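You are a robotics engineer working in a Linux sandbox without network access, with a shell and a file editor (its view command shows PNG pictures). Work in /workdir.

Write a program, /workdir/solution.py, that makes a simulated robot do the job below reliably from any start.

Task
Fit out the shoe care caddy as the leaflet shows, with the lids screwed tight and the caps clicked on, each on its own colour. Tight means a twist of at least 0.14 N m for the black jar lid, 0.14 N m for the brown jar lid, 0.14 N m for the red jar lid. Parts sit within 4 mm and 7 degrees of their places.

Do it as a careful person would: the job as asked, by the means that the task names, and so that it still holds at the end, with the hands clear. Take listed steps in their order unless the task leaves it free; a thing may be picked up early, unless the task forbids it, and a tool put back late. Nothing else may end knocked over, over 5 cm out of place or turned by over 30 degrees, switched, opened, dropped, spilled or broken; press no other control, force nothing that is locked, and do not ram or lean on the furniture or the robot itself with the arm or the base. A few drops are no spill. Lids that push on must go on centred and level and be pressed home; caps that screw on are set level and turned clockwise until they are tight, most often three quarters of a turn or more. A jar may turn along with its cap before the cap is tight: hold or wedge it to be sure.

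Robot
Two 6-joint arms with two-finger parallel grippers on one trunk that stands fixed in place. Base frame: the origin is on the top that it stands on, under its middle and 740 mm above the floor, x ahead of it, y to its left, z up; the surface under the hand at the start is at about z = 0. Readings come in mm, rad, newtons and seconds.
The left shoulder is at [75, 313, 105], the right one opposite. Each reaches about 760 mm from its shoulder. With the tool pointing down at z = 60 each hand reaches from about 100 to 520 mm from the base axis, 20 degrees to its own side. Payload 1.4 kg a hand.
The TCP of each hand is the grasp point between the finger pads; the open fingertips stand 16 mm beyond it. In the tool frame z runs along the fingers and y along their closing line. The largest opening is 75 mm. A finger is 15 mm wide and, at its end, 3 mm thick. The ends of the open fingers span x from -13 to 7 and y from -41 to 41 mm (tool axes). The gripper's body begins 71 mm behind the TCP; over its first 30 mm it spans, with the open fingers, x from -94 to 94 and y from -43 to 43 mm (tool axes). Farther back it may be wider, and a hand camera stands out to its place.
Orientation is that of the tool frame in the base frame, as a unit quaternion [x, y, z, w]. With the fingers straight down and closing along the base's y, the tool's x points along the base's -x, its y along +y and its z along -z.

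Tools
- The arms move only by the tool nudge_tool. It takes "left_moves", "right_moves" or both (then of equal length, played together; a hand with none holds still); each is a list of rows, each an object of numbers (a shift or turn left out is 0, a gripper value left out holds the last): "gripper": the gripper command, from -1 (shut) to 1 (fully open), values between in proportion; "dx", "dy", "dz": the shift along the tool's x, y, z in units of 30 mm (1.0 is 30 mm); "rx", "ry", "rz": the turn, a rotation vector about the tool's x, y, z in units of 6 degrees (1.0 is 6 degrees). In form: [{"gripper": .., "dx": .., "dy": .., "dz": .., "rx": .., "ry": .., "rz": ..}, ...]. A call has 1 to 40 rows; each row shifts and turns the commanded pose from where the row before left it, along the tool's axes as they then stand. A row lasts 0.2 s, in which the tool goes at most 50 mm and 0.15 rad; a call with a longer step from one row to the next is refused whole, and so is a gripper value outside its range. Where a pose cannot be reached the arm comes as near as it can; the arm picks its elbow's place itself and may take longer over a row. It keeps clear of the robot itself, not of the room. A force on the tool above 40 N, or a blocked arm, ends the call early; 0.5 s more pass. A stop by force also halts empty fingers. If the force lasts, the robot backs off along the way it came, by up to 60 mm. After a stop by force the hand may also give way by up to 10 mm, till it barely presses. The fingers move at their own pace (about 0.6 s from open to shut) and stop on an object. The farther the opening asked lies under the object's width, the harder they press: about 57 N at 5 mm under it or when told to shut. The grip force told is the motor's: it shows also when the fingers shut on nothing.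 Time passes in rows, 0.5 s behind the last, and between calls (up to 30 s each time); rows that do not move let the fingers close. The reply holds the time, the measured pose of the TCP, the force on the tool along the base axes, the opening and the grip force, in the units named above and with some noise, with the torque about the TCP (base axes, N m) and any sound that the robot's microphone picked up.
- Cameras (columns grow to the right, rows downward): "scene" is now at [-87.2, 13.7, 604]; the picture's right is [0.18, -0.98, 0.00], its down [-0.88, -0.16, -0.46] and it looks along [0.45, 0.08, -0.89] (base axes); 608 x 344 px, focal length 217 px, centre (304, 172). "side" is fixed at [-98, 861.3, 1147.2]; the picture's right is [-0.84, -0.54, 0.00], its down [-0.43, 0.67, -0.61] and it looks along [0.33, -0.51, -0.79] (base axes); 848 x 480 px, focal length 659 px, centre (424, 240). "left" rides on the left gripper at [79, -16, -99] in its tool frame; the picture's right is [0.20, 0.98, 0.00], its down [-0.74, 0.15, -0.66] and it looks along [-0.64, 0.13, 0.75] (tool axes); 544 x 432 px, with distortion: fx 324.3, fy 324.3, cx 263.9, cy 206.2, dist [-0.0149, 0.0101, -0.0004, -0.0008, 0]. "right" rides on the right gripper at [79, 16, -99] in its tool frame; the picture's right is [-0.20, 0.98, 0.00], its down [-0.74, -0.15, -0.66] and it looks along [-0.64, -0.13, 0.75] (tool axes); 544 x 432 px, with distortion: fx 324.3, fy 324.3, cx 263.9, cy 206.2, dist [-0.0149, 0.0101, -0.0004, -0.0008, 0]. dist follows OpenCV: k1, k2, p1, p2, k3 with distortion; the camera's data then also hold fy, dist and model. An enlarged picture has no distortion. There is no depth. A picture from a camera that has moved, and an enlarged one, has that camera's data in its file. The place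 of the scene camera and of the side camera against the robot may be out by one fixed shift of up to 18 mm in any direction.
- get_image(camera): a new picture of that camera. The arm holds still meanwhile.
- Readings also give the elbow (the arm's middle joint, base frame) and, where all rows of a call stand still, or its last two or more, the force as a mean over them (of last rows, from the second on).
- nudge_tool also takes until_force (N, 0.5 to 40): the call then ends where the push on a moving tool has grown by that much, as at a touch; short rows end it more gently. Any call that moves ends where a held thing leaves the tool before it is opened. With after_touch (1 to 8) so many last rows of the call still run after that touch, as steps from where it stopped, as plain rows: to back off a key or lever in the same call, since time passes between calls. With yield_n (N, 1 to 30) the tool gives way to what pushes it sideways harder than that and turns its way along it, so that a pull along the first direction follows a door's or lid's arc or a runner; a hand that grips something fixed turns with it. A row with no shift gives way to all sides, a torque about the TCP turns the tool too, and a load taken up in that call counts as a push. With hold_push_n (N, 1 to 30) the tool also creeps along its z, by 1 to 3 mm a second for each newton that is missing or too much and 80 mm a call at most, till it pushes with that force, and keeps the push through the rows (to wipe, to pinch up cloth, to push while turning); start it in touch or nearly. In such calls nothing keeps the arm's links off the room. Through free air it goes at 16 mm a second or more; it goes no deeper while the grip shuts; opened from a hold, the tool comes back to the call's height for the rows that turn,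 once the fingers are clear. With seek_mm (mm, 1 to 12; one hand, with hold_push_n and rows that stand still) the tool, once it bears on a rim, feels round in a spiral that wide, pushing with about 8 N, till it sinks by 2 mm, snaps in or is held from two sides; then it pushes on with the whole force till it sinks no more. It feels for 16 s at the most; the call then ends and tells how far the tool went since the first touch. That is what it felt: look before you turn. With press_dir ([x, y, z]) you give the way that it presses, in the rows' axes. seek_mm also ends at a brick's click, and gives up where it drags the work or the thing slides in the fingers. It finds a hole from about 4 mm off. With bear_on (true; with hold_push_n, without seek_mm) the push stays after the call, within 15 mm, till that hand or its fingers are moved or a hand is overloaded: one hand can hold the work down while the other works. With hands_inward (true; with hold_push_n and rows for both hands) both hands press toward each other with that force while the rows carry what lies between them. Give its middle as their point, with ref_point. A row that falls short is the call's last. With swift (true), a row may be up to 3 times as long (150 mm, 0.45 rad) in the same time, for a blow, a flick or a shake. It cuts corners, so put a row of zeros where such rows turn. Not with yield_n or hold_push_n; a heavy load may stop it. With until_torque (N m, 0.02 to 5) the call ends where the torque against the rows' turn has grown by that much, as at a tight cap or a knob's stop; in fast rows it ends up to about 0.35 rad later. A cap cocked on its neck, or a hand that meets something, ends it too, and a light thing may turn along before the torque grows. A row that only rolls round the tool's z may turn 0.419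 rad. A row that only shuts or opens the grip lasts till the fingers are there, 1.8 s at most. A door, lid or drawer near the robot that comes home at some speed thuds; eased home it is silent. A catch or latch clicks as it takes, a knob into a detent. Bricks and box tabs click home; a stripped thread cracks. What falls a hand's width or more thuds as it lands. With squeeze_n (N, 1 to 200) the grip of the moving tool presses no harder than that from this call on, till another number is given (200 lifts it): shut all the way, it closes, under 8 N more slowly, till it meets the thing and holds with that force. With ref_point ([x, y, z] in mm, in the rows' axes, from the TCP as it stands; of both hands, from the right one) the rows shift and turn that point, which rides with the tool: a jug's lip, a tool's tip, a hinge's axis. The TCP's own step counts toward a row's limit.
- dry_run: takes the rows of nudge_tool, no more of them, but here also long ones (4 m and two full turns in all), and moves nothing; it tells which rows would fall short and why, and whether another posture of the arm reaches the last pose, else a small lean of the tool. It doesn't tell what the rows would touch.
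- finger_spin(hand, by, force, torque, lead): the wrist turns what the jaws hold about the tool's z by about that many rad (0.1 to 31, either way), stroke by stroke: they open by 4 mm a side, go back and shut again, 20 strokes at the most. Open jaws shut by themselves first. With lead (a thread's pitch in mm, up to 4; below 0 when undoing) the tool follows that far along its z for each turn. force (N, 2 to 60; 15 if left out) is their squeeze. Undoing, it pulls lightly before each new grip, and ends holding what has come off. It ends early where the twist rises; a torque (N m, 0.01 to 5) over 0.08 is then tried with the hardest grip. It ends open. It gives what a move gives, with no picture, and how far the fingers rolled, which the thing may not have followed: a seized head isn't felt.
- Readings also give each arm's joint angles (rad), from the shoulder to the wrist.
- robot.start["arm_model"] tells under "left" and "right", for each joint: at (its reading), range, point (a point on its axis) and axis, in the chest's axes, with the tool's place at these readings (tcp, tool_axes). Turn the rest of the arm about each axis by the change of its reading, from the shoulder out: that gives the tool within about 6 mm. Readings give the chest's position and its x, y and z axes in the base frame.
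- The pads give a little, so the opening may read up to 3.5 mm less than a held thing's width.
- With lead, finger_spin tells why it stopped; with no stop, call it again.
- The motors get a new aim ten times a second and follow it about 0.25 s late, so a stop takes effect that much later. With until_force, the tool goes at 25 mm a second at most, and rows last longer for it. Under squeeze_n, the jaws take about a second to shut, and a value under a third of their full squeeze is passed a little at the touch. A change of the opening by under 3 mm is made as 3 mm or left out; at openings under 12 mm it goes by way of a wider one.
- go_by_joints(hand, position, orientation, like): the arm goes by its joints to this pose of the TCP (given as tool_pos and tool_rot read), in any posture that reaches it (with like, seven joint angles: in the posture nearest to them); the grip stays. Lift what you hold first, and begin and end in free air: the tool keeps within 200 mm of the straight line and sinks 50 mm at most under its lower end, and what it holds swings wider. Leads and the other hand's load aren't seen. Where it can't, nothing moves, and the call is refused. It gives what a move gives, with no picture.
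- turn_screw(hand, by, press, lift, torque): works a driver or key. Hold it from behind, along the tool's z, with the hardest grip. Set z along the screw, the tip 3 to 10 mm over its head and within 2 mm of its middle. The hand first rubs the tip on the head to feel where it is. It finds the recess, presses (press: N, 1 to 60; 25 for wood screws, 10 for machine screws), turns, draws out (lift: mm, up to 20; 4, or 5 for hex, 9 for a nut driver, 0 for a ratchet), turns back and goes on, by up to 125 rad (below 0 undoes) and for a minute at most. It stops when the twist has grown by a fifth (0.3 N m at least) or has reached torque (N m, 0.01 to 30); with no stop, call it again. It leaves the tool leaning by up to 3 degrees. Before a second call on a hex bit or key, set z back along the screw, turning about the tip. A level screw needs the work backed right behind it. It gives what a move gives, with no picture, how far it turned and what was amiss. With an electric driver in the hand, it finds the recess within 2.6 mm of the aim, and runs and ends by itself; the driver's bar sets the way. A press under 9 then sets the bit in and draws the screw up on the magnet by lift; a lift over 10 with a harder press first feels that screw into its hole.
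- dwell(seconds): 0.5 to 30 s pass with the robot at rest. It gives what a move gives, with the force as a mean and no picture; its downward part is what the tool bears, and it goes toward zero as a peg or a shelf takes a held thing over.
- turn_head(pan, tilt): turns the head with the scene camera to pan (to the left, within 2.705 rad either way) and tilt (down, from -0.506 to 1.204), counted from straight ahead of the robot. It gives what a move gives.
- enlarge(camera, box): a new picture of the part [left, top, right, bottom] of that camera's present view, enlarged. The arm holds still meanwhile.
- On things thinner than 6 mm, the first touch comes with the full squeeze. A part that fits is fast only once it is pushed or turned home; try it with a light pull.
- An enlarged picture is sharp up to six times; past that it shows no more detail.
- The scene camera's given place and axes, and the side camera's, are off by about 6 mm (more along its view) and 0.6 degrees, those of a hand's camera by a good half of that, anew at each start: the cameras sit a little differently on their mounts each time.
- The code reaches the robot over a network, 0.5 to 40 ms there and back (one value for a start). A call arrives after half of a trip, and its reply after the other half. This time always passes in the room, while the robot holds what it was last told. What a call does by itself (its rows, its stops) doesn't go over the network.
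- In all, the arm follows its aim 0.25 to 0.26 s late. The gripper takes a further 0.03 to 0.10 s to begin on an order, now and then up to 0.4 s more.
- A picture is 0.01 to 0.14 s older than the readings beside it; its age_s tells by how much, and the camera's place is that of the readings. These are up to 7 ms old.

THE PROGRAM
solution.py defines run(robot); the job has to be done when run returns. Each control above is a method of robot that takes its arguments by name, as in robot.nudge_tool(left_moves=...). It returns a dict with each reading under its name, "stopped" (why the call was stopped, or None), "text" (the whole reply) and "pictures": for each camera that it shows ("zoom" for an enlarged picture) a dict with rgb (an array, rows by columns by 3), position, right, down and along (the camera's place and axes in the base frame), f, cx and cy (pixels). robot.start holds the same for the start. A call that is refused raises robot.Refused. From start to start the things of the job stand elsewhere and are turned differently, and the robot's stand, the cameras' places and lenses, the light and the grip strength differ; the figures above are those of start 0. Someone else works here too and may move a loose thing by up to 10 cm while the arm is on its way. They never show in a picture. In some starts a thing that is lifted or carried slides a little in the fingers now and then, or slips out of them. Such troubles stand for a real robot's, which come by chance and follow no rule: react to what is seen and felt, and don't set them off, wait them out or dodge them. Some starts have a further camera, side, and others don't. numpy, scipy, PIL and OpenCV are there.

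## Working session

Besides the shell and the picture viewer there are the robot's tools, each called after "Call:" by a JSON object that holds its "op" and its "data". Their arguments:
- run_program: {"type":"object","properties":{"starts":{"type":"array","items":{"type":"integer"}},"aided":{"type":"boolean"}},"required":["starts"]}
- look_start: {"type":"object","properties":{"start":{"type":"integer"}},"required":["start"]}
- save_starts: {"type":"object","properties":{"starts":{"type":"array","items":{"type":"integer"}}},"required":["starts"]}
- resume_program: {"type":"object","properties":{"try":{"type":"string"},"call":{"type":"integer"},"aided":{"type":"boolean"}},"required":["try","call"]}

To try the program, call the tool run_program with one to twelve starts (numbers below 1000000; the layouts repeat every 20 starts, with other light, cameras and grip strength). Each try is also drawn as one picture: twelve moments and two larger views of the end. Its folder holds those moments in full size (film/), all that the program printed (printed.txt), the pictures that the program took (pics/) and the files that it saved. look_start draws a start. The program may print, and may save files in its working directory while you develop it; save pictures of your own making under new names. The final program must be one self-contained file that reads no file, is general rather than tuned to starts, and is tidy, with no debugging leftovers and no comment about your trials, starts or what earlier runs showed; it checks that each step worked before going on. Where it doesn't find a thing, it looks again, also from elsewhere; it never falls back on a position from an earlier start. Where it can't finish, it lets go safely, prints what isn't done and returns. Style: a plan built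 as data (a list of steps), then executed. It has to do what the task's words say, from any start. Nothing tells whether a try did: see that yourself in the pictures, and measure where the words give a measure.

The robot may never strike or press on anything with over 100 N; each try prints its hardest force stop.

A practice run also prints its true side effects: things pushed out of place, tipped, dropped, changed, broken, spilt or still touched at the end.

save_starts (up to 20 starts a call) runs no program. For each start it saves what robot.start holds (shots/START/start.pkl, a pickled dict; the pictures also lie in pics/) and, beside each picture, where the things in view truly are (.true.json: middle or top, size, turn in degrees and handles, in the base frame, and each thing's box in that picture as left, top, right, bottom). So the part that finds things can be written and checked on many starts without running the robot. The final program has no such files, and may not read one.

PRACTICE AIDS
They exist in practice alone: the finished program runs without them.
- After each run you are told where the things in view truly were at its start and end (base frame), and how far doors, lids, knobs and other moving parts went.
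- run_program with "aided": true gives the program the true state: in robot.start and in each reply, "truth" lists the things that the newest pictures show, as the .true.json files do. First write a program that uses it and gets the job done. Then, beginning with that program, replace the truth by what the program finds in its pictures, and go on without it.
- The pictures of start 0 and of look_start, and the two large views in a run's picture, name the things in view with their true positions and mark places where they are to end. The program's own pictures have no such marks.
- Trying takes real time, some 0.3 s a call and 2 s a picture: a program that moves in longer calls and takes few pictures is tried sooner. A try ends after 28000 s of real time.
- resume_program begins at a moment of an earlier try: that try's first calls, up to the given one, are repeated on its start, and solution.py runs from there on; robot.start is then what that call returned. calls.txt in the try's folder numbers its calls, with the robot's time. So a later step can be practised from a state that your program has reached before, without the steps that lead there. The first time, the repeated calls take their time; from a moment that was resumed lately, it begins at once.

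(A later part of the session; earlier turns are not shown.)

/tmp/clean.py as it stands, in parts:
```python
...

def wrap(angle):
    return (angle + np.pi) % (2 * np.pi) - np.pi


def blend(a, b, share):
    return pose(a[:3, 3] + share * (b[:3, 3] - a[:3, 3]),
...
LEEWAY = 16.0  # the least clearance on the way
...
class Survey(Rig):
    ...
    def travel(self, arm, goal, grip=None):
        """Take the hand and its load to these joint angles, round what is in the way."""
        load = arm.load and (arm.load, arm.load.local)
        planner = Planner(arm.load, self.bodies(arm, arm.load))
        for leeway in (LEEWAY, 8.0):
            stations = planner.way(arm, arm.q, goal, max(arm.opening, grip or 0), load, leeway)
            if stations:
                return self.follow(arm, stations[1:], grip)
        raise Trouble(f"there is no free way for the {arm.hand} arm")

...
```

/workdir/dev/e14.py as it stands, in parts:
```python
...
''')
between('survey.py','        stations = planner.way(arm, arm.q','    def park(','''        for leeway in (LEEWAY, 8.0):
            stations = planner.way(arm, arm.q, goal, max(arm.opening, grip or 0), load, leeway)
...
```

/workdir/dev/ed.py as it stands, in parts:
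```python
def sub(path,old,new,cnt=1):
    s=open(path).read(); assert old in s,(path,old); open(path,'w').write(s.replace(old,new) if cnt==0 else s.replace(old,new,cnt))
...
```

```bash
cd /workdir/dev; cat belief.py; sed -n 290,400p vision.py
```

```text
from models import *
from scipy.linalg import block_diag

# ------------------------------------------------------------------ belief
# The arms' readings, the cameras' places and the things' poses are all a little
# wrong.  One extended Kalman filter corrects them together from the pictures.


def spread_of(shift, turn):
    """Covariance of a twist from its standard deviations in mm and degrees."""
    return np.diag(np.square(np.r_[np.broadcast_to(shift, 3), deg(np.broadcast_to(turn, 3))]))


class Belief:
    def __init__(self):
        self.cover, self.members = np.zeros((0, 0)), []

    def enrol(self, member, cover):
        member.slot = slice(len(self.cover), len(self.cover) + len(cover))
        self.cover = block_diag(self.cover, cover)
        self.members.append(member)

    def redefine(self, slot, jacobian, noise):
        """The error in slot becomes a linear function of all errors, plus noise."""
        rows = jacobian @ self.cover
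        self.cover[slot, :], self.cover[:, slot] = rows, rows.T
        self.cover[slot, slot] = rows @ jacobian.T + noise

    def relative(self, viewer, thing):
        """The thing's pose seen from the viewer, with the Jacobian and covariance of its twist."""
        (eye, eye_jacobian), (frame, jacobian) = viewer.where(), thing.where()
        jacobian = jacobian - adjoint(inv(frame) @ eye) @ eye_jacobian
        return inv(eye) @ frame, jacobian, jacobian @ self.cover @ jacobian.T + spread_of(0.02, 0.005)

    def absorb(self, camera, thing, fitted, information, trust=1.0, with_prior=True):
        """Take in a measured pose; with_prior if it was fitted with the present belief as its prior."""
        expected, _, spread = self.relative(camera, thing)
        pull = with_prior * trust * np.linalg.solve(spread, twist_of(expected, fitted))
        weight, total = trust * information, np.zeros(len(self.cover))
        for _ in range(3):
            expected, jacobian, spread = self.relative(camera, thing)
            gain = self.cover @ jacobian.T @ np.linalg.inv(np.eye(6) + weight @ spread)
            step = gain @ (weight @ (twist_of(expected, fitted) + jacobian @ total) + pull) - total
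            for member in self.members:
                member.correct(step[member.slot])
            total += step
        self.cover -= gain @ weight @ jacobian @ self.cover
        self.cover = (self.cover + self.cover.T) / 2


class Node:
    """An uncertain pose, in the room or riding on a parent."""

    def __init__(self, belief, local, spread, parent=None):
        self.belief, self.local, self.parent = belief, local, parent
        belief.enrol(self, spread)

    @property
    def frame(self):
        return self.local if self.parent is None else self.parent.frame @ self.local

    def where(self):
        """The pose in the room, and how its twist depends on all errors."""
        jacobian = np.zeros((6, len(self.belief.cover)))
        jacobian[:, self.slot] = np.eye(6)
        if self.parent is None:
            return self.local, jacobian
        base, base_jacobian = self.parent.where()
        return base @ self.local, jacobian + adjoint(inv(self.local)) @ base_jacobian

    def correct(self, step):
        self.local = nudged(self.local, step)

    def loosen(self, spread):
        self.belief.cover[self.slot, self.slot] += spread

    def put(self, local, spread, parent=None):
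        """Forget the pose and begin anew."""
        self.local, self.parent = local, parent
        self.belief.redefine(self.slot, np.zeros((6, len(self.belief.cover))), spread)

    def ride(self, parent, spread):
        """Keep the present pose, but go with another parent (None: the room) from now on."""
        local, jacobian = self.where() if parent is None else self.belief.relative(parent, self)[:2]
        self.belief.redefine(self.slot, jacobian, spread)
        self.local, self.parent = local, parent


class Thing(Node):
    finest = 1.3  # px a mm; beyond that the rounding of its edges shows

    def __init__(self, belief, name, shape):
        super().__init__(belief, np.eye(4), np.zeros((6, 6)))
        self.name, self.shape, self.known, self.done = name, shape, False, False

    @property
    def placed(self):
        """Whether its pose is known, and that of what it rides on."""
        return self.known and (not isinstance(self.parent, Thing) or self.parent.placed)


class Arm:
    """An arm's readings, and a model of how far they are from the truth: the pose of its foot,
    an offset of each joint, the sag of three joints, and a rest that changes as it moves."""

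    REST = spread_of(0.7, 0.16)
    finest = 5.0
    MOUNT = {"left": (-0.59897, -0.48817, 1.30398), "right": (-0.51452, -0.63244, 1.6899)}

    def __init__(self, belief, hand):
        self.belief, self.hand = belief, hand
        self.q, self.reading, self.opening, self.load = None, None, 75.0, None
        self.aimed = None  # what it would read in free air under its present command
        self.errors = np.r_[deg([0, 0.3, 0, 0, 0, 0, 0.3, 0.3, 0.4]), np.zeros(6)]
        belief.enrol(self, block_diag(np.diag(deg([1, 1, 1, 3, 2.5, 4, 0.6, 0.6, 0.6]) ** 2), self.REST))
        self.foot = Node(belief, pose(FOOT[hand], rot("y", deg(-0.87))), spread_of([12, 5, 4], [0.4, 0.4, 0.1]))
        mount = pose([79.1, -16.4 * SIDE[hand], -98.9], expm(self.MOUNT[hand]))
        self.camera = Node(belief, mount, spread_of([2.5, 2.5, 4.5], 0.3), self)

    def read(self, reply):
        hand, before = self.hand, self.q
        self.reading = pose(reply[hand + "_tool_pos"], Rotation.from_quat(reply[hand + "_tool_rot"]).as_matrix())
        self.opening, self.force = reply[hand + "_grip_width"], np.array(reply[hand + "_force"])
        self.moment, self.squeezing = np.array(reply[hand + "_moment"]), reply[hand + "_finger_force"] > 5
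        self.q = inverse(hand, self.reading)
        if self.q is None:
            self.q = joints_of(hand, reply[hand + "_joint angles"])
        moved = 0.0 if before is None else np.linalg.norm(self.q - before)
        if moved > 0.003:
            keep, rest = 0.985 * np.exp(-moved / 1.2), slice(self.slot.start + 9, self.slot.stop)
            jacobian = keep * np.eye(len(self.belief.cover))[rest]
            self.belief.redefine(rest, jacobian, (1 - keep ** 2) * self.REST)
            self.errors[9:] *= keep

    def bends(self, q):
        """How the true joint angles depend on the offsets and sags."""
        upper, fore, hand = np.sin(q[1]), np.sin(q[1] + q[2] - FORE_BEND), np.sin(q[1] + q[2] + q[3])
        levers = [upper + 0.7 * fore + 0.2 * hand, fore + 0.3 * hand, hand]
        return np.c_[np.eye(6), np.eye(6)[:, 1:4] * levers]

    def chain(self, q):
        """As chain, for the arm as it truly stands at these readings."""
        tool, points, spins = chain(self.hand, q + self.bends(q) @ self.errors[:9])
        stand = self.foot.local @ pose(-FOOT[self.hand])
        return nudged(stand @ tool, self.errors[9:]), apply(stand, points), spins @ stand[:3, :3].T

    def tool_at(self, q):
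        return self.chain(q)[0]

    def joints_for(self, tool):
        """The readings at which the tool truly has this pose, or None."""
        actual = inverse(self.hand, shifted(inv(self.foot.local) @ nudged(tool, -self.errors[9:]), FOOT[self.hand]))
        if actual is None:
            return None
        return actual - self.bends(actual - self.errors[:6]) @ self.errors[:9]

    @property
    def frame(self):
        return self.tool_at(self.q)

    def where(self):
        frame, points, spins = self.chain(self.q)
        by_joint = np.vstack([(np.cross(spins, frame[:3, 3] - points) @ frame[:3, :3]).T, (spins @ frame[:3, :3]).T])
        jacobian = np.zeros((6, len(self.belief.cover)))
        jacobian[:, self.slot] = np.c_[by_joint @ self.bends(self.q), np.eye(6)]
        jacobian[:, self.foot.slot] = adjoint(inv(frame) @ self.foot.local)
        return frame, jacobian

    def correct(self, step):
        self.errors += step

    @property
    def shape(self):
        return gripper_shape(round(self.opening * 2) / 2)

    def bodies(self, q, opening):
        """The gripper at these readings, and rough bodies for the upper arm, the forearm and the wrist."""
        tool, points, spins = self.chain(q)
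        ways = unit(np.diff(points[1:5], axis=0))
        links = [(shape, pose(point, np.array([np.cross(spins[1], way), spins[1], way]).T))
                 for shape, point, way in zip(LINKS, points[1:], ways)]
        return [(gripper_shape(round(opening * 2) / 2), tool), *links]
    ratio, tint = np.log(colours + 25.0) - expected, expected - expected.mean(-1, keepdims=True)
    shade = ratio.mean(-1, keepdims=True)
    vivid = np.clip((ratio * tint).sum(-1, keepdims=True) / ((tint * tint).sum(-1, keepdims=True) + 1e-6), 0, 0.3)
    return np.exp(-0.5 * (shade[..., 0] / 0.42) ** 2 - 0.5 * ((ratio - shade - vivid * tint) ** 2).sum(-1) / 0.17 ** 2)


def balance(view, bodies):
    """Take the camera's exposure and colour cast out of the view."""
    pixels = np.random.default_rng(0).uniform(0, 1, (500, 2)) * view.size
    expected = trace(bodies, view.frame[:3, 3], view.rays(pixels))[1]
    seen, gain = view.sample(pixels), np.ones(3)
    for _ in range(2):
        good = likeness(seen * gain, expected) > 0.15
        if good.sum() > 40:
            gain = np.clip(np.median((expected[good] + 5) / (seen[good] + 5), axis=0), 0.65, 1.7)
    view.soft = view.soft * gain.astype(np.float32)


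def surface(view, shape, frame, others, count):
    """Points that the body covers in the view and points just beside it, each
    with the body's colour there and a mark (1 on it, -1 beside it)."""
    eye = view.frame[:3, 3]
    corners = view.project(apply(frame, np.vstack(shape.corners)))
    hull = cv2.contourArea(cv2.convexHull(corners.astype(np.float32)))
    pitch = np.sqrt(min(hull, 4 * view.size.prod()) / count) + 0.1
    low = np.maximum(corners.min(0), -view.size) - 2 * pitch
    high = np.minimum(corners.max(0), 2 * view.size) + 2 * pitch
    grid = np.stack(np.meshgrid(np.arange(low[0], high[0], pitch), np.arange(low[1], high[1], pitch)), -1)
    rays = view.rays(grid.reshape(-1, 2))
    depth, colour, owner = trace([(shape, frame), *others], eye, rays, flat=True)
    on = (owner == 0).reshape(grid.shape[:2])
    if not on.any():
        return np.zeros((0, 3)), np.zeros((0, 3)), np.zeros(0)
    away, nearest = distance_transform_edt(~on, return_indices=True)
    source = np.ravel_multi_index(nearest, on.shape).ravel()
    keep = (away.ravel() < 1.5) & (depth > depth[source] - 12) & np.isfinite(colour[source, 0])
    points = apply(inv(frame), eye + rays * depth[source, None])
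    return points[keep], colour[source][keep], np.where(on.ravel(), 1, -1)[keep]


def silhouette(view, shape, frame):
    mask = np.zeros(view.size[::-1], np.uint8)
    for corners in shape.corners:
        if apply(inv(view.frame) @ frame, corners)[:, 2].min() > 5:
            cv2.fillConvexPoly(mask, cv2.convexHull(np.rint(view.project(apply(frame, corners))).astype(np.int32)), 1)
    return mask > 0


def scan(view, shape, frames, rivals, radius, pitch, count):
    """Slide a body over the table from each of the given poses, as far as radius, and
    give the poses in which its colours fit best.  Rivals are bodies already known."""
    line = np.arange(-int(radius / pitch), int(radius / pitch) + 1) * pitch
    shifts = np.stack(np.meshgrid(line, line, [0.0]), -1).reshape(-1, 3)
    palette = shape.palette
    maps = np.array([likeness(view.soft, colour) for colour in palette], np.float32)
    for rival, frame in rivals:
        alike = ~(likeness(rival.colours.reshape(-1, 1, 3), palette) < 0.4).all(0)
        if alike.any():
            maps[alike] *= np.where(silhouette(view, rival, frame), 0.3, 1).astype(np.float32)
    maps = np.pad([maps, np.maximum(maps - likeness(view.soft, TABLE_COLOUR), 0)], ((0, 0), (0, 0), (1, 1), (1, 1)),
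                  constant_values=0.25)
    moves = (shifts @ view.frame[:3, :3]).astype(np.float32)
    found = []
    for frame in frames:
        points, colours, marks = surface(view, shape, frame, [], max(130, shape.radius ** 2 / 50))
        if (marks > 0).sum() < 8 or (marks < 0).sum() < 4:
            continue
        which = np.abs(colours[:, None] - palette).sum(-1).argmin(1)
        local = apply(inv(view.frame) @ frame, points).astype(np.float32)

        def fit(rows, picks):
            moved = local[picks] + moves[rows, None]
            pixels = view.centre + 1.5 + view.f * moved[..., :2] / np.maximum(moved[..., 2:], 1.0)
            u, v = np.clip(pixels, 0, view.size + 1).astype(int).transpose(2, 0, 1)
            return maps[(marks[picks] < 0) * 1, which[picks], v, u].mean(1)

        on, beside = np.nonzero(marks > 0)[0], np.nonzero(marks < 0)[0]
        score = fit(slice(None), on[::len(on) // 8])
        rows = np.nonzero(score > max(0.15, 0.4 * score.max()))[0]
        score = np.zeros(len(shifts), np.float32)
        groups = [on[which[on] == colour] for colour in np.unique(which[on])]
        score[rows] = np.exp(sum(len(group) / len(on) * np.log(fit(rows, group) + 0.02) for group in groups))
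        score[rows] *= 1 - 0.9 * fit(rows, beside)
        peaks = (score >= cv2.dilate(score.reshape(len(line), -1), np.ones((5, 5))).ravel()) & (score > 0.08)
        found += [(float(score[k]), shifted(frame, shifts[k])) for k in np.nonzero(peaks)[0]]
    return [frame for _, frame in sorted(found, key=lambda entry: -entry[0])[:count]]


def colour_fit(view, shape, frame, others):
    """How well a body's colours are found on it and not beside it (0 to 1)."""
    points, colours, marks = surface(view, shape, frame, others, 300)
    pixels = view.project(apply(frame, points))
    seen, inside = view.sample(pixels), view.inside(pixels)
    fit = likeness(seen, colours)
    on = np.maximum(fit, likeness(seen, colours + SHEEN * shape.glossy))[inside & (marks > 0)]
    beside = np.maximum(fit - likeness(seen, TABLE_COLOUR), 0)[inside & (marks < 0)]
    if len(on) < 4 or len(beside) < 4:
        return 0.0
    return float(np.sqrt(on).mean() * (1 - 0.7 * beside.mean()))
```

```bash
cd /workdir/dev; export OMP_NUM_THREADS=1; cat > y3.py <<'E'
from ed import *
sub('kin.py', '''def wrap(angle):
    return (angle + np.pi) % (2 * np.pi) - np.pi


''', '')
sub('survey.py', '''        for leeway in (LEEWAY, 8.0):
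''', '''        for leeway in (LEEWAY, 8.0) * (goal is not None):
''')
E
grep -n "wrap(" devlog.py drop.py; python y3.py; python build.py /tmp/clean.py; python unused.py; ./freeze
```

```text
2818 lines; longest 128
unused arg on_table thing
dups []
undefined set()
```

Call:
{"op": "run_program", "data": {"starts": [69,70,72,76,77,78,81,93], "aided": true}}

```text
start 69: the program ran to its end; ended at 1582 s after 835 calls; force stops 0; side effects: none; picture: runs/049_start69/film.png
truly, at the start (base frame, mm): shoe care caddy middle [330.0, 59.0, 25.0], turned -177.0 degrees; slotted divider middle [386.0, 441.0, 29.0], turned -89.0 degrees; slotted divider middle [331.0, 440.0, 29.0], turned -89.0 degrees; handle panel middle [441.0, 443.0, 66.0], turned -89.0 degrees; black dauber middle [263.0, 473.0, 64.0], turned -89.0 degrees; brown dauber middle [265.0, 403.0, 64.0], turned -89.0 degrees; red dauber middle [262.0, 543.0, 64.0], turned -89.0 degrees; shoe horn middle [267.0, 338.0, 64.0], turned -89.0 degrees; black polish jar middle [340.0, -115.0, 31.0], turned -89.0 degrees; brown polish jar middle [341.0, -198.0, 31.0], turned -89.0 degrees; red polish jar middle [357.0, -287.0, 31.0], turned -44.0 degrees; white cleaner bottle middle [516.0, -228.0, 15.0], turned 92.0 degrees; blue gloss bottle middle [427.0, -287.0, 55.0], turned -89.0 degrees; black jar lid middle [258.0, -200.0, 16.0], turned -89.0 degrees; brown jar lid middle [259.0, -283.0, 16.0], turned -89.0 degrees; red jar lid middle [242.0, -122.0, 16.0], turned 7.0 degrees
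truly, at the end (base frame, mm): shoe care caddy middle [331.0, 56.0, 25.0], turned -178.0 degrees; slotted divider middle [378.0, 58.0, 29.0], turned 92.0 degrees; slotted divider middle [284.0, 54.0, 29.0], turned 92.0 degrees; handle panel middle [331.0, 57.0, 66.0], turned -178.0 degrees; black dauber middle [449.0, 12.0, 64.0], turned -168.0 degrees; brown dauber middle [354.0, 9.0, 64.0], turned 172.0 degrees; red dauber middle [259.0, 5.0, 64.0], turned 161.0 degrees; shoe horn middle [312.0, 7.0, 64.0], turned -178.0 degrees; black polish jar middle [424.0, 105.0, 31.0], turned -13.0 degrees; brown polish jar middle [329.0, 101.0, 31.0], turned 93.0 degrees; red polish jar middle [233.0, 98.0, 31.0], turned -98.0 degrees; white cleaner bottle middle [409.0, 10.0, 55.0], turned 109.0 degrees; blue gloss bottle middle [220.0, 3.0, 55.0], turned -60.0 degrees; black jar lid middle [424.0, 105.0, 50.0], turned -53.0 degrees; brown jar lid middle [329.0, 101.0, 50.0], turned 63.0 degrees; red jar lid middle [233.0, 98.0, 50.0], turned 154.0 degrees
black jar: the black jar is not where it was
The caddy is fitted out.

start 70: the program ran to its end; ended at 1407 s after 721 calls; force stops 0; side effects: none; picture: runs/049_start70/film.png
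truly, at the start (base frame, mm): shoe care caddy middle [265.0, 105.0, 25.0], turned 14.0 degrees; slotted divider middle [338.0, 434.0, 29.0], turned -92.0 degrees; slotted divider middle [283.0, 436.0, 29.0], turned -92.0 degrees; handle panel middle [393.0, 431.0, 66.0], turned -92.0 degrees; black dauber middle [217.0, 474.0, 64.0], turned -92.0 degrees; brown dauber middle [214.0, 404.0, 64.0], turned -92.0 degrees; red dauber middle [220.0, 544.0, 64.0], turned -92.0 degrees; shoe horn middle [212.0, 339.0, 64.0], turned -92.0 degrees; black polish jar middle [331.0, -116.0, 31.0], turned 126.0 degrees; brown polish jar middle [292.0, -191.0, 31.0], turned -91.0 degrees; red polish jar middle [291.0, -274.0, 31.0], turned -91.0 degrees; white cleaner bottle middle [409.0, -206.0, 55.0], turned 118.0 degrees; blue gloss bottle middle [351.0, -212.0, 55.0], turned -1.0 degrees; black jar lid middle [183.0, -171.0, 16.0], turned -18.0 degrees; brown jar lid middle [177.0, -293.0, 14.0], turned -8.0 degrees; red jar lid middle [180.0, -85.0, 14.0], turned 90.0 degrees
truly, at the end (base frame, mm): shoe care caddy middle [265.0, 106.0, 25.0], turned 14.0 degrees; slotted divider middle [218.0, 95.0, 29.0], turned 104.0 degrees; slotted divider middle [310.0, 118.0, 29.0], turned 104.0 degrees; handle panel middle [264.0, 106.0, 66.0], turned -166.0 degrees; black dauber middle [139.0, 125.0, 64.0], turned -162.0 degrees; brown dauber middle [231.0, 149.0, 64.0], turned 138.0 degrees; red dauber middle [324.0, 172.0, 64.0], turned -163.0 degrees; shoe horn middle [272.0, 159.0, 64.0], turned -166.0 degrees; black polish jar middle [183.0, 41.0, 31.0], turned -4.0 degrees; brown polish jar middle [275.0, 64.0, 31.0], turned -75.0 degrees; red polish jar middle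 [367.0, 85.0, 31.0], turned -128.0 degrees; white cleaner bottle middle [179.0, 135.0, 55.0], turned -153.0 degrees; blue gloss bottle middle [364.0, 182.0, 55.0], turned 37.0 degrees; black jar lid middle [183.0, 41.0, 50.0], turned 172.0 degrees; brown jar lid middle [275.0, 64.0, 50.0], turned 98.0 degrees; red jar lid middle [367.0, 85.0, 50.0], turned 143.0 degrees
red jar: the red jar is not where it was
The caddy is fitted out.

start 72: the program ran to its end; ended at 879 s after 283 calls; force stops 0; side effects: tee tub tipped; tee tub on the floor; tee tub was pushed out of place; picture: runs/049_start72/film.png
truly, at the start (base frame, mm): shoe care caddy middle [330.0, 9.0, 25.0], turned -96.0 degrees; slotted divider middle [337.0, 333.0, 29.0], turned -90.0 degrees; slotted divider middle [282.0, 333.0, 29.0], turned -90.0 degrees; handle panel middle [392.0, 333.0, 66.0], turned -90.0 degrees; black dauber middle [215.0, 368.0, 64.0], turned -90.0 degrees; brown dauber middle [215.0, 298.0, 64.0], turned -90.0 degrees; red dauber middle [215.0, 438.0, 64.0], turned -90.0 degrees; shoe horn middle [215.0, 233.0, 64.0], turned -90.0 degrees; black polish jar middle [293.0, -210.0, 31.0], turned -90.0 degrees; brown polish jar middle [293.0, -293.0, 31.0], turned -90.0 degrees; red polish jar middle [280.0, -363.0, 31.0], turned 16.0 degrees; white cleaner bottle middle [378.0, -323.0, 55.0], turned -90.0 degrees; blue gloss bottle middle [374.0, -394.0, 55.0], turned 24.0 degrees; black jar lid middle [170.0, -284.0, 15.0], turned -80.0 degrees; brown jar lid middle [193.0, -382.0, 16.0], turned -156.0 degrees; red jar lid middle [210.0, -210.0, 16.0], turned -90.0 degrees
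truly, at the end (base frame, mm): shoe care caddy middle [330.0, 9.0, 25.0], turned -96.0 degrees; slotted divider middle [335.0, 56.0, 29.0], turned 174.0 degrees; slotted divider middle [326.0, -38.0, 29.0], turned 174.0 degrees; handle panel middle [9.0, 754.0, 25.0], turned -79.0 degrees; black dauber middle [-144.0, 747.0, 19.0], turned -165.0 degrees; brown dauber middle [-172.0, 697.0, 64.0], turned -81.0 degrees; red dauber middle [-166.0, 837.0, 64.0], turned -81.0 degrees; shoe horn middle [-174.0, 632.0, 64.0], turned -92.0 degrees; black polish jar middle [293.0, -210.0, 31.0], turned -90.0 degrees; brown polish jar middle [293.0, -293.0, 31.0], turned -90.0 degrees; red polish jar middle [280.0, -363.0, 31.0], turned 16.0 degrees; white cleaner bottle middle [378.0, -323.0, 55.0], turned -90.0 degrees; blue gloss bottle middle [374.0, -394.0, 55.0], turned 24.0 degrees; black jar lid middle [170.0, -284.0, 15.0], turned -80.0 degrees; brown jar lid middle [193.0, -382.0, 16.0], turned -156.0 degrees; red jar lid middle [210.0, -210.0, 16.0], turned -90.0 degrees
handle panel: the handle panel slipped out of the fingers
handle panel: the handle panel is not where it was
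handle panel: the handle panel is not where it was
handle panel: the rack is not to be seen
handle panel: the rack is not to be seen
handle panel: the rack is not to be seen
handle panel: the rack is not to be seen
the handle panel could not be fitted
Not done: handle panel, black jar, brown jar, red jar, black lid, brown lid, red lid, white bottle, blue bottle, white cap, blue cap, black dauber, brown dauber, red dauber, shoe horn

start 76: the program ran to its end; ended at 1519 s after 899 calls; force stops 0; side effects: none; picture: runs/049_start76/film.png
truly, at the start (base frame, mm): shoe care caddy middle [268.0, 111.0, 25.0], turned -91.0 degrees; slotted divider middle [377.0, 432.0, 29.0], turned -91.0 degrees; slotted divider middle [322.0, 433.0, 29.0], turned -91.0 degrees; handle panel middle [432.0, 432.0, 66.0], turned -91.0 degrees; black dauber middle [255.0, 469.0, 64.0], turned -91.0 degrees; brown dauber middle [254.0, 399.0, 64.0], turned -91.0 degrees; red dauber middle [256.0, 539.0, 64.0], turned -91.0 degrees; shoe horn middle [253.0, 334.0, 64.0], turned -91.0 degrees; black polish jar middle [347.0, -112.0, 31.0], turned -90.0 degrees; brown polish jar middle [347.0, -195.0, 31.0], turned -90.0 degrees; red polish jar middle [347.0, -278.0, 31.0], turned -90.0 degrees; white cleaner bottle middle [432.0, -225.0, 55.0], turned -90.0 degrees; blue gloss bottle middle [421.0, -311.0, 55.0], turned 66.0 degrees; black jar lid middle [273.0, -196.0, 16.0], turned -115.0 degrees; brown jar lid middle [234.0, -292.0, 16.0], turned 134.0 degrees; red jar lid middle [245.0, -95.0, 16.0], turned 49.0 degrees
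truly, at the end (base frame, mm): shoe care caddy middle [273.0, 112.0, 25.0], turned -91.0 degrees; slotted divider middle [274.0, 160.0, 29.0], turned 179.0 degrees; slotted divider middle [272.0, 65.0, 29.0], turned 179.0 degrees; handle panel middle [273.0, 112.0, 66.0], turned 89.0 degrees; black dauber middle [324.0, 229.0, 64.0], turned 150.0 degrees; brown dauber middle [322.0, 133.0, 64.0], turned 140.0 degrees; red dauber middle [321.0, 39.0, 64.0], turned 119.0 degrees; shoe horn middle [322.0, 91.0, 64.0], turned 89.0 degrees; black polish jar middle [230.0, 209.0, 31.0], turned -142.0 degrees; brown polish jar middle [227.0, 113.0, 31.0], turned -5.0 degrees; red polish jar middle [226.0, 19.0, 31.0], turned -159.0 degrees; white cleaner bottle middle [324.0, 187.0, 55.0], turned -1.0 degrees; blue gloss bottle middle [320.0, -2.0, 55.0], turned -173.0 degrees; black jar lid middle [230.0, 209.0, 50.0], turned 133.0 degrees; brown jar lid middle [227.0, 113.0, 50.0], turned 47.0 degrees; red jar lid middle [226.0, 19.0, 50.0], turned 70.0 degrees
black lid: the left arm fell short of its aim
black lid: the left arm fell short of its aim
red lid: the red lid is not where it was
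The caddy is fitted out.

start 77: the program ran to its end; ended at 1377 s after 802 calls; force stops 0; side effects: none; picture: runs/049_start77/film.png
truly, at the start (base frame, mm): shoe care caddy middle [306.0, 92.0, 25.0], turned 166.0 degrees; slotted divider middle [403.0, 421.0, 29.0], turned -96.0 degrees; slotted divider middle [349.0, 427.0, 29.0], turned -96.0 degrees; handle panel middle [458.0, 415.0, 66.0], turned -96.0 degrees; black dauber middle [286.0, 469.0, 64.0], turned -96.0 degrees; brown dauber middle [278.0, 400.0, 64.0], turned -96.0 degrees; red dauber middle [294.0, 539.0, 64.0], turned -96.0 degrees; shoe horn middle [271.0, 335.0, 64.0], turned -96.0 degrees; black polish jar middle [347.0, -112.0, 31.0], turned -90.0 degrees; brown polish jar middle [347.0, -195.0, 31.0], turned -90.0 degrees; red polish jar middle [347.0, -278.0, 31.0], turned -90.0 degrees; white cleaner bottle middle [514.0, -216.0, 15.0], turned 90.0 degrees; blue gloss bottle middle [406.0, -281.0, 55.0], turned 33.0 degrees; black jar lid middle [267.0, -228.0, 16.0], turned -38.0 degrees; brown jar lid middle [240.0, -310.0, 13.0], turned 97.0 degrees; red jar lid middle [264.0, -112.0, 16.0], turned -90.0 degrees
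truly, at the end (base frame, mm): shoe care caddy middle [306.0, 92.0, 25.0], turned 165.0 degrees; slotted divider middle [352.0, 79.0, 29.0], turned -105.0 degrees; slotted divider middle [260.0, 103.0, 29.0], turned 75.0 degrees; handle panel middle [306.0, 92.0, 66.0], turned 165.0 degrees; black dauber middle [406.0, 14.0, 64.0], turned -126.0 degrees; brown dauber middle [314.0, 38.0, 64.0], turned -146.0 degrees; red dauber middle [222.0, 63.0, 64.0], turned -146.0 degrees; shoe horn middle [274.0, 49.0, 64.0], turned 166.0 degrees; black polish jar middle [410.0, 111.0, 31.0], turned 16.0 degrees; brown polish jar middle [316.0, 134.0, 31.0], turned 27.0 degrees; red polish jar middle [225.0, 160.0, 31.0], turned -112.0 degrees; white cleaner bottle middle [367.0, 25.0, 55.0], turned 34.0 degrees; blue gloss bottle middle [183.0, 74.0, 55.0], turned 153.0 degrees; black jar lid middle [410.0, 111.0, 50.0], turned 28.0 degrees; brown jar lid middle [316.0, 134.0, 50.0], turned -38.0 degrees; red jar lid middle [225.0, 160.0, 50.0], turned 68.0 degrees
brown lid: the brown lid is not as it was put
The caddy is fitted out.

start 78: the program ran to its end; ended at 1627 s after 918 calls; force stops 0; side effects: none; picture: runs/049_start78/film.png
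truly, at the start (base frame, mm): shoe care caddy middle [279.0, 155.0, 25.0], turned -92.0 degrees; slotted divider middle [337.0, 483.0, 29.0], turned -90.0 degrees; slotted divider middle [282.0, 483.0, 29.0], turned -90.0 degrees; handle panel middle [392.0, 483.0, 66.0], turned -90.0 degrees; black dauber middle [215.0, 518.0, 64.0], turned -90.0 degrees; brown dauber middle [215.0, 448.0, 64.0], turned -90.0 degrees; red dauber middle [215.0, 588.0, 64.0], turned -90.0 degrees; shoe horn middle [215.0, 383.0, 64.0], turned -90.0 degrees; black polish jar middle [305.0, -45.0, 31.0], turned -163.0 degrees; brown polish jar middle [297.0, -145.0, 31.0], turned -90.0 degrees; red polish jar middle [297.0, -228.0, 31.0], turned -90.0 degrees; white cleaner bottle middle [382.0, -175.0, 55.0], turned -90.0 degrees; blue gloss bottle middle [469.0, -277.0, 15.0], turned 88.0 degrees; black jar lid middle [169.0, -146.0, 14.0], turned 178.0 degrees; brown jar lid middle [197.0, -228.0, 16.0], turned -44.0 degrees; red jar lid middle [214.0, -62.0, 16.0], turned -90.0 degrees
truly, at the end (base frame, mm): shoe care caddy middle [287.0, 167.0, 25.0], turned -90.0 degrees; slotted divider middle [288.0, 214.0, 29.0], turned 180.0 degrees; slotted divider middle [287.0, 119.0, 29.0], turned 180.0 degrees; handle panel middle [287.0, 167.0, 66.0], turned 89.0 degrees; black dauber middle [337.0, 284.0, 64.0], turned 140.0 degrees; brown dauber middle [336.0, 189.0, 64.0], turned 180.0 degrees; red dauber middle [336.0, 93.0, 64.0], turned 110.0 degrees; shoe horn middle [336.0, 146.0, 64.0], turned 90.0 degrees; black polish jar middle [243.0, 262.0, 31.0], turned 150.0 degrees; brown polish jar middle [242.0, 168.0, 31.0], turned -127.0 degrees; red polish jar middle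 [241.0, 73.0, 31.0], turned 51.0 degrees; white cleaner bottle middle [337.0, 242.0, 55.0], turned -118.0 degrees; blue gloss bottle middle [335.0, 53.0, 55.0], turned -152.0 degrees; black jar lid middle [243.0, 262.0, 50.0], turned -38.0 degrees; brown jar lid middle [242.0, 168.0, 50.0], turned -130.0 degrees; red jar lid middle [241.0, 73.0, 50.0], turned -108.0 degrees
The caddy is fitted out.

start 81: the program ran to its end; ended at 1458 s after 837 calls; force stops 0; side effects: none; picture: runs/049_start81/film.png
truly, at the start (base frame, mm): shoe care caddy middle [251.0, 55.0, 25.0], turned 170.0 degrees; slotted divider middle [387.0, 333.0, 29.0], turned -90.0 degrees; slotted divider middle [332.0, 333.0, 29.0], turned -90.0 degrees; handle panel middle [442.0, 333.0, 66.0], turned -90.0 degrees; black dauber middle [265.0, 368.0, 64.0], turned -90.0 degrees; brown dauber middle [265.0, 298.0, 64.0], turned -90.0 degrees; red dauber middle [265.0, 438.0, 64.0], turned -90.0 degrees; shoe horn middle [265.0, 233.0, 64.0], turned -90.0 degrees; black polish jar middle [342.0, -215.0, 31.0], turned -93.0 degrees; brown polish jar middle [338.0, -298.0, 31.0], turned -93.0 degrees; red polish jar middle [333.0, -381.0, 31.0], turned -93.0 degrees; white cleaner bottle middle [397.0, -324.0, 55.0], turned -115.0 degrees; blue gloss bottle middle [430.0, -414.0, 55.0], turned 160.0 degrees; black jar lid middle [230.0, -298.0, 16.0], turned -135.0 degrees; brown jar lid middle [250.0, -376.0, 16.0], turned -93.0 degrees; red jar lid middle [259.0, -211.0, 16.0], turned -93.0 degrees
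truly, at the end (base frame, mm): shoe care caddy middle [251.0, 54.0, 25.0], turned 170.0 degrees; slotted divider middle [298.0, 45.0, 29.0], turned 80.0 degrees; slotted divider middle [204.0, 61.0, 29.0], turned 80.0 degrees; handle panel middle [252.0, 53.0, 66.0], turned 170.0 degrees; black dauber middle [357.0, -14.0, 64.0], turned 180.0 degrees; brown dauber middle [264.0, 2.0, 64.0], turned -130.0 degrees; red dauber middle [170.0, 18.0, 64.0], turned -170.0 degrees; shoe horn middle [222.0, 9.0, 64.0], turned -9.0 degrees; black polish jar middle [353.0, 82.0, 31.0], turned 162.0 degrees; brown polish jar middle [257.0, 98.0, 31.0], turned -95.0 degrees; red polish jar middle [165.0, 115.0, 31.0], turned 165.0 degrees; white cleaner bottle middle [318.0, -7.0, 55.0], turned -23.0 degrees; blue gloss bottle middle [130.0, 25.0, 55.0], turned -120.0 degrees; black jar lid middle [353.0, 82.0, 50.0], turned 90.0 degrees; brown jar lid middle [257.0, 98.0, 50.0], turned -134.0 degrees; red jar lid middle [165.0, 115.0, 50.0], turned 115.0 degrees
black lid: the black lid is not between the fingers
blue bottle: the blue bottle is not where it was
The caddy is fitted out.

start 93: the program ran to its end; ended at 1228 s after 689 calls; force stops 0; side effects: none; picture: runs/049_start93/film.png
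truly, at the start (base frame, mm): shoe care caddy middle [312.0, 24.0, 25.0], turned -13.0 degrees; slotted divider middle [387.0, 333.0, 29.0], turned -90.0 degrees; slotted divider middle [332.0, 333.0, 29.0], turned -90.0 degrees; handle panel middle [442.0, 333.0, 66.0], turned -90.0 degrees; black dauber middle [265.0, 368.0, 64.0], turned -90.0 degrees; brown dauber middle [265.0, 298.0, 64.0], turned -90.0 degrees; red dauber middle [265.0, 438.0, 64.0], turned -90.0 degrees; shoe horn middle [265.0, 233.0, 64.0], turned -90.0 degrees; black polish jar middle [357.0, -159.0, 28.0], turned 135.0 degrees; brown polish jar middle [347.0, -295.0, 31.0], turned -90.0 degrees; red polish jar middle [483.0, -396.0, 28.0], turned 37.0 degrees; white cleaner bottle middle [432.0, -325.0, 55.0], turned -90.0 degrees; blue gloss bottle middle [404.0, -386.0, 55.0], turned 79.0 degrees; black jar lid middle [225.0, -307.0, 15.0], turned -170.0 degrees; brown jar lid middle [264.0, -378.0, 16.0], turned -90.0 degrees; red jar lid middle [224.0, -199.0, 15.0], turned 5.0 degrees
truly, at the end (base frame, mm): shoe care caddy middle [312.0, 26.0, 25.0], turned -13.0 degrees; slotted divider middle [267.0, 37.0, 29.0], turned 77.0 degrees; slotted divider middle [359.0, 16.0, 29.0], turned 77.0 degrees; handle panel middle [313.0, 26.0, 66.0], turned 167.0 degrees; black dauber middle [209.0, 101.0, 64.0], turned -150.0 degrees; brown dauber middle [302.0, 78.0, 64.0], turned -160.0 degrees; red dauber middle [394.0, 58.0, 64.0], turned -170.0 degrees; shoe horn middle [344.0, 69.0, 64.0], turned -13.0 degrees; black polish jar middle [210.0, 5.0, 31.0], turned -43.0 degrees; brown polish jar middle [303.0, -17.0, 31.0], turned -86.0 degrees; red polish jar middle [395.0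, -38.0, 31.0], turned 110.0 degrees; white cleaner bottle middle [250.0, 91.0, 55.0], turned 30.0 degrees; blue gloss bottle middle [435.0, 48.0, 55.0], turned 147.0 degrees; black jar lid middle [210.0, 5.0, 50.0], turned -78.0 degrees; brown jar lid middle [303.0, -17.0, 50.0], turned -26.0 degrees; red jar lid middle [395.0, -38.0, 50.0], turned 149.0 degrees
The caddy is fitted out.
```

```bash
cd /workdir/dev; ./lg 049_start72 "done second divider" "GAVE" "^#|TROUBLE|^leg|rescue|located|missing|found|lost|meeting" 110 150
```

```text
leg handle panel left to caddy costs [(4.8)] hold [-4.62 0. 110.83] [0.34 0. -0.94]
#85 l n=18 g=18.0 tool=[389.35 315.71 163.5] F=[-1.9 0.3 -1.1] w=18.1 
#87 l n=9 tool=[388.67 332.98 119.14] F=[0.8 -0.1 1.5] w=18.1 
#89 l n=1 {'squeeze_n': 200} g=0.0 tool=[388.77 332.48 118.01] F=[1.1 -0.3 0.9] w=5.3 
#90 l n=5 tool=[389.01 332.98 136.84] F=[-1.4 -0.1 -1.4] w=5.3 
#92 l n=36 tool=[374.4 328.46 191.87] F=[-0.8 0.6 -1.1] w=0.0 stopped in row 5 (left hand): the held thing left the tool; the commanded pose is now th
TROUBLE handle panel the handle panel slipped out of the fingers
#93 l n=1 tool=[374.4 328.46 191.77] F=[0.1 0.6 0.9] w=0.0 
#94 l n=19 tool=[14.49 697.15 229.58] F=[0.6 1.2 -0.4] w=0.0 
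missing handle panel [392.0, 333.0, 66.0] y-90 t0
#111 l n=21 tool=[355.52 400.98 162.29] F=[1.7 1.4 1.4] w=0.0 
#113 l n=16 tool=[378.96 282.28 156.56] F=[-1.1 0.3 -0.9] w=0.0 
 located handle panel flat True 0.34
found handle panel True [413.97 346.04 62.94] [-0. -0.34 0.94]
rescue handle panel 0.0 [('left', (3.9), ([0., 6., 106.]), ([0., -1., -0.])), ('left', (4.4), ([0., 6., 106.]), ([-0., -1., 0.])), ('left', (4.4), ([2
#115 l n=19 g=32.0 tool=[385.54 343.33 145.52] F=[-0.3 -0.2 5.5] w=31.5 
TROUBLE handle panel the handle panel is not where it was
#117 l n=1 tool=[385.45 344.32 145.82] F=[0.1 -0.4 3.8] w=31.5 
#118 l n=18 tool=[16.61 699.8 230.98] F=[-0.8 -2.1 -2.4] w=31.9 
missing handle panel [398.0, 384.0, 66.0] y-90 t6
#126 l n=15 tool=[402.1 560.67 149.53] F=[1.4 1.7 0.3] w=31.9 
#128 l n=12 tool=[454.16 392.26 115.25] F=[0.8 0.7 0.4] w=31.9 
#130 l n=18 tool=[14.44 697.88 229.78] F=[0.6 2.4 1.2] w=31.9 
#132 l n=19 tool=[522.26 436.24 152.56] F=[-2.8 -1.6 -1.1] w=31.9 
#134 l n=19 tool=[16. 699.56 225.8] F=[-1.4 1.4 0.8] w=31.9 
#142 r n=14 tool=[399.03 -563.39 142.88] F=[-1. 1.6 -0.6] w=75.0 
#144 r n=9 tool=[449.46 -479.45 111.38] F=[-0.4 0.1 0.3] w=75.0 
#146 r n=16 tool=[33.77 -693.44 226.28] F=[0.5 -1. -0.7] w=75.0 
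#148 r n=15 tool=[439.99 -591.32 120.52] F=[-0.4 1.1 -0.7] w=75.0 
#150 r n=10 tool=[464.75 -412.19 106.91] F=[-0.1 0. 0.1] w=75.0 
#152 r n=17 tool=[33.45 -690.05 228.29] F=[0.6 0.7 -1.8] w=75.0 
#154 l n=13 tool=[382.34 613.27 152.67] F=[-1. -1.5 -0.3] w=31.9 
#156 l n=10 tool=[442.33 414.92 134.36] F=[-1.5 -0.4 -1.9] w=31.9 
#158 l n=15 tool=[340.69 372.53 164.61] F=[-0.7 -0.5 0.2] w=31.9 
found handle panel True [507.77 404.17 2.93] [-0. 1. 0.]
rescue handle panel 0.0 [('left', (8.3), ([25., 6., 106.]), ([-0., -1., 0.])), ('left', (10.5), ([25., 6., 106.]), ([-0.17, -0.98, -0.])), ('left', (1
#170 l n=20 g=32.0 tool=[457.13 364.94 63.11] F=[0. -1.1 6.4] w=31.9 
TROUBLE handle panel the handle panel is not where it was
#172 l n=1 tool=[457.43 365.04 63.1] F=[-0.5 -1.8 6.4] w=31.9 
#173 l n=3 tool=[456.63 362.34 66.58] F=[-1.6 1.2 2.] w=31.9 
#174 l n=22 tool=[21.41 688.49 220.13] F=[0.2 0.1 -5.3] w=31.9 heard: thud, thud, thud
lost rack
#181 l n=20 tool=[302.73 374.99 146.94] F=[1. 0.7 0.5] w=31.9 
#183 l n=20 tool=[14.89 695.78 226.73] F=[-0.3 1.3 1.8] w=31.9 
#184 r n=22 tool=[314.91 -320.25 159.01] F=[-0.4 0.8 -0.9] w=75.0 
#186 r n=22 tool=[36.84 -692.09 230.49] F=[-0.5 1.3 -2.] w=75.0 
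#187 l n=36 tool=[225.28 -145.86 130.39] F=[1. -1.9 0.7] w=31.9 
#188 l n=1 tool=[212.87 -156.5 129.81] F=[-1.3 1.4 -1.] w=31.9 
#190 l n=11 tool=[358.74 119.4 163.65] F=[1.2 -0.9 -0.3] w=31.9 
#192 l n=7 tool=[211.24 130.77 164.42] F=[0.8 0.2 0.3] w=31.9 
#194 l n=13 tool=[311.66 399.75 163.89] F=[-1.1 -0.5 -0.4] w=31.9 
#196 l n=19 tool=[13.77 696.68 227.35] F=[0.2 -2.7 -2.1] w=31.9 
#197 r n=36 tool=[406.12 67.25 179.14] F=[-1.4 -1.7 -1.2] w=75.0 
#198 r n=10 tool=[212.51 197.31 112.1] F=[0.5 0.7 -0.5] w=75.0 
TROUBLE handle panel the rack is not to be seen
#200 r n=1 tool=[212.61 197.2 111.61] F=[1.4 2. 0.5] w=75.0 
#201 r n=36 tool=[257.18 -674.88 215.89] F=[0.8 -1.5 0.5] w=75.0 
#202 r n=8 tool=[35.02 -692.52 228.06] F=[-0.3 -2.2 2.1] w=75.0 
lost rack
#208 l n=22 tool=[262.95 315.87 163.23] F=[1. 0.3 1.2] w=31.9 
#210 l n=22 tool=[16.79 697.86 227.77] F=[0.9 -2. -2.] w=31.9 
#211 r n=22 tool=[316.06 -321.43 159.32] F=[1.8 0.4 0.2] w=75.0 
#213 r n=22 tool=[35.65 -691.69 227.04] F=[0.6 1.9 -2.2] w=75.0 
#214 l n=36 tool=[228.7 -148.34 129.69] F=[0.4 0.3 0.4] w=31.9 
#215 l n=1 tool=[211.6 -155.59 129.68] F=[0. 1.4 -0.7] w=31.9 
#217 l n=11 tool=[360.37 120.51 163.56] F=[2.2 -0.9 0.8] w=31.9 
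#219 l n=7 tool=[208.88 133.48 163.54] F=[1. -0.5 1.4] w=31.9 
#221 l n=13 tool=[313.26 400.73 164.07] F=[0.2 -0.2 -0.2] w=31.9 
#223 l n=19 tool=[15.25 695.94 229.1] F=[-0.3 1.4 1.3] w=31.9 
#224 r n=36 tool=[410.29 67.63 181.72] F=[-2.1 -1.6 -1.1] w=75.0 
#225 r n=10 tool=[212.1 196.61 112.51] F=[1. 3.1 -0.7] w=75.0 
TROUBLE handle panel the rack is not to be seen
#227 r n=1 tool=[211.91 196.5 112.] F=[0.8 0.7 -0.1] w=75.0 
#228 r n=36 tool=[249.77 -674.07 214.41] F=[0.1 -2.2 1.7] w=75.0 
#229 r n=8 tool=[37.49 -692.42 228.86] F=[-0.1 -1.3 1.5] w=75.0 
lost rack
#235 l n=22 tool=[263.78 315.96 162.92] F=[1.8 0.5 0.3] w=31.9 
#237 l n=22 tool=[16.51 698.47 227.81] F=[0.4 -2.5 -2.1] w=31.9 
#238 r n=22 tool=[317.29 -322.14 158.44] F=[0.7 0.4 0.7] w=75.0 
#240 r n=22 tool=[36.67 -692.85 225.76] F=[0.7 -2.3 1.5] w=75.0 
#241 l n=36 tool=[264.61 -154.31 159.41] F=[-0.2 -0.2 -0.8] w=31.9 
#242 l n=3 tool=[250.44 -159.08 125.6] F=[1.6 -2.2 0.8] w=31.9 
#244 l n=11 tool=[356.69 121.63 160.9] F=[0.4 -0.3 1.1] w=31.9 
#246 l n=6 tool=[211.85 130.99 165.35] F=[0.2 -1.2 1.2] w=31.9 
#248 l n=13 tool=[310.18 399.14 164.08] F=[0. -0.7 -0.3] w=31.9 
#250 l n=19 tool=[16.71 696.3 227.97] F=[-0.3 1.5 1.2] w=31.9 
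#251 r n=36 tool=[407.41 68.85 180.03] F=[-1.6 -2.3 -0.8] w=75.0 
#252 r n=10 tool=[211.72 195.2 112.07] F=[0. 0.6 -0.1] w=75.0 
TROUBLE handle panel the rack is not to be seen
#254 r n=1 tool=[211.13 194.77 111.1] F=[1.1 0.8 0.3] w=75.0 
#255 r n=36 tool=[224.8 -684.35 227.63] F=[-0.2 -0.5 -0.7] w=75.0 
#256 r n=8 tool=[35.48 -692.18 230.09] F=[0. 1.6 -1.] w=75.0 
lost rack
#262 l n=22 tool=[296.62 296.65 164.69] F=[0.1 -0.3 -0.3] w=31.9 
#264 l n=22 tool=[16.06 694.55 226.61] F=[0.8 -1.8 -1.1] w=31.9 
#265 r n=22 tool=[316.51 -321.54 158.07] F=[1.2 -0.1 0.6] w=75.0 
#267 r n=22 tool=[36.18 -692.47 226.34] F=[0.1 2.2 -2.] w=75.0 
#268 l n=36 tool=[222.83 -147.45 133.22] F=[0.2 0.7 -0.9] w=31.9 
#269 l n=1 tool=[212.47 -155.32 126.99] F=[-0.9 1.9 -1.1] w=31.9 
#271 l n=11 tool=[360.39 121.62 162.15] F=[1.8 -1.9 0.9] w=31.9 
#273 l n=7 tool=[210.54 129.97 162.88] F=[1.3 -0.9 1.7] w=31.9 
#275 l n=13 tool=[312.89 401.02 163.95] F=[1.8 0.5 0.4] w=31.9 
#277 l n=19 tool=[14.12 696.81 228.02] F=[0.4 -2.7 -2.3] w=31.9 
#278 r n=36 tool=[408.45 64.47 178.84] F=[1.6 1.6 0.2] w=75.0 
#279 r n=10 tool=[212.35 197.45 114.35] F=[0.7 2.8 0.] w=75.0 
TROUBLE handle panel the rack is not to be seen
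```

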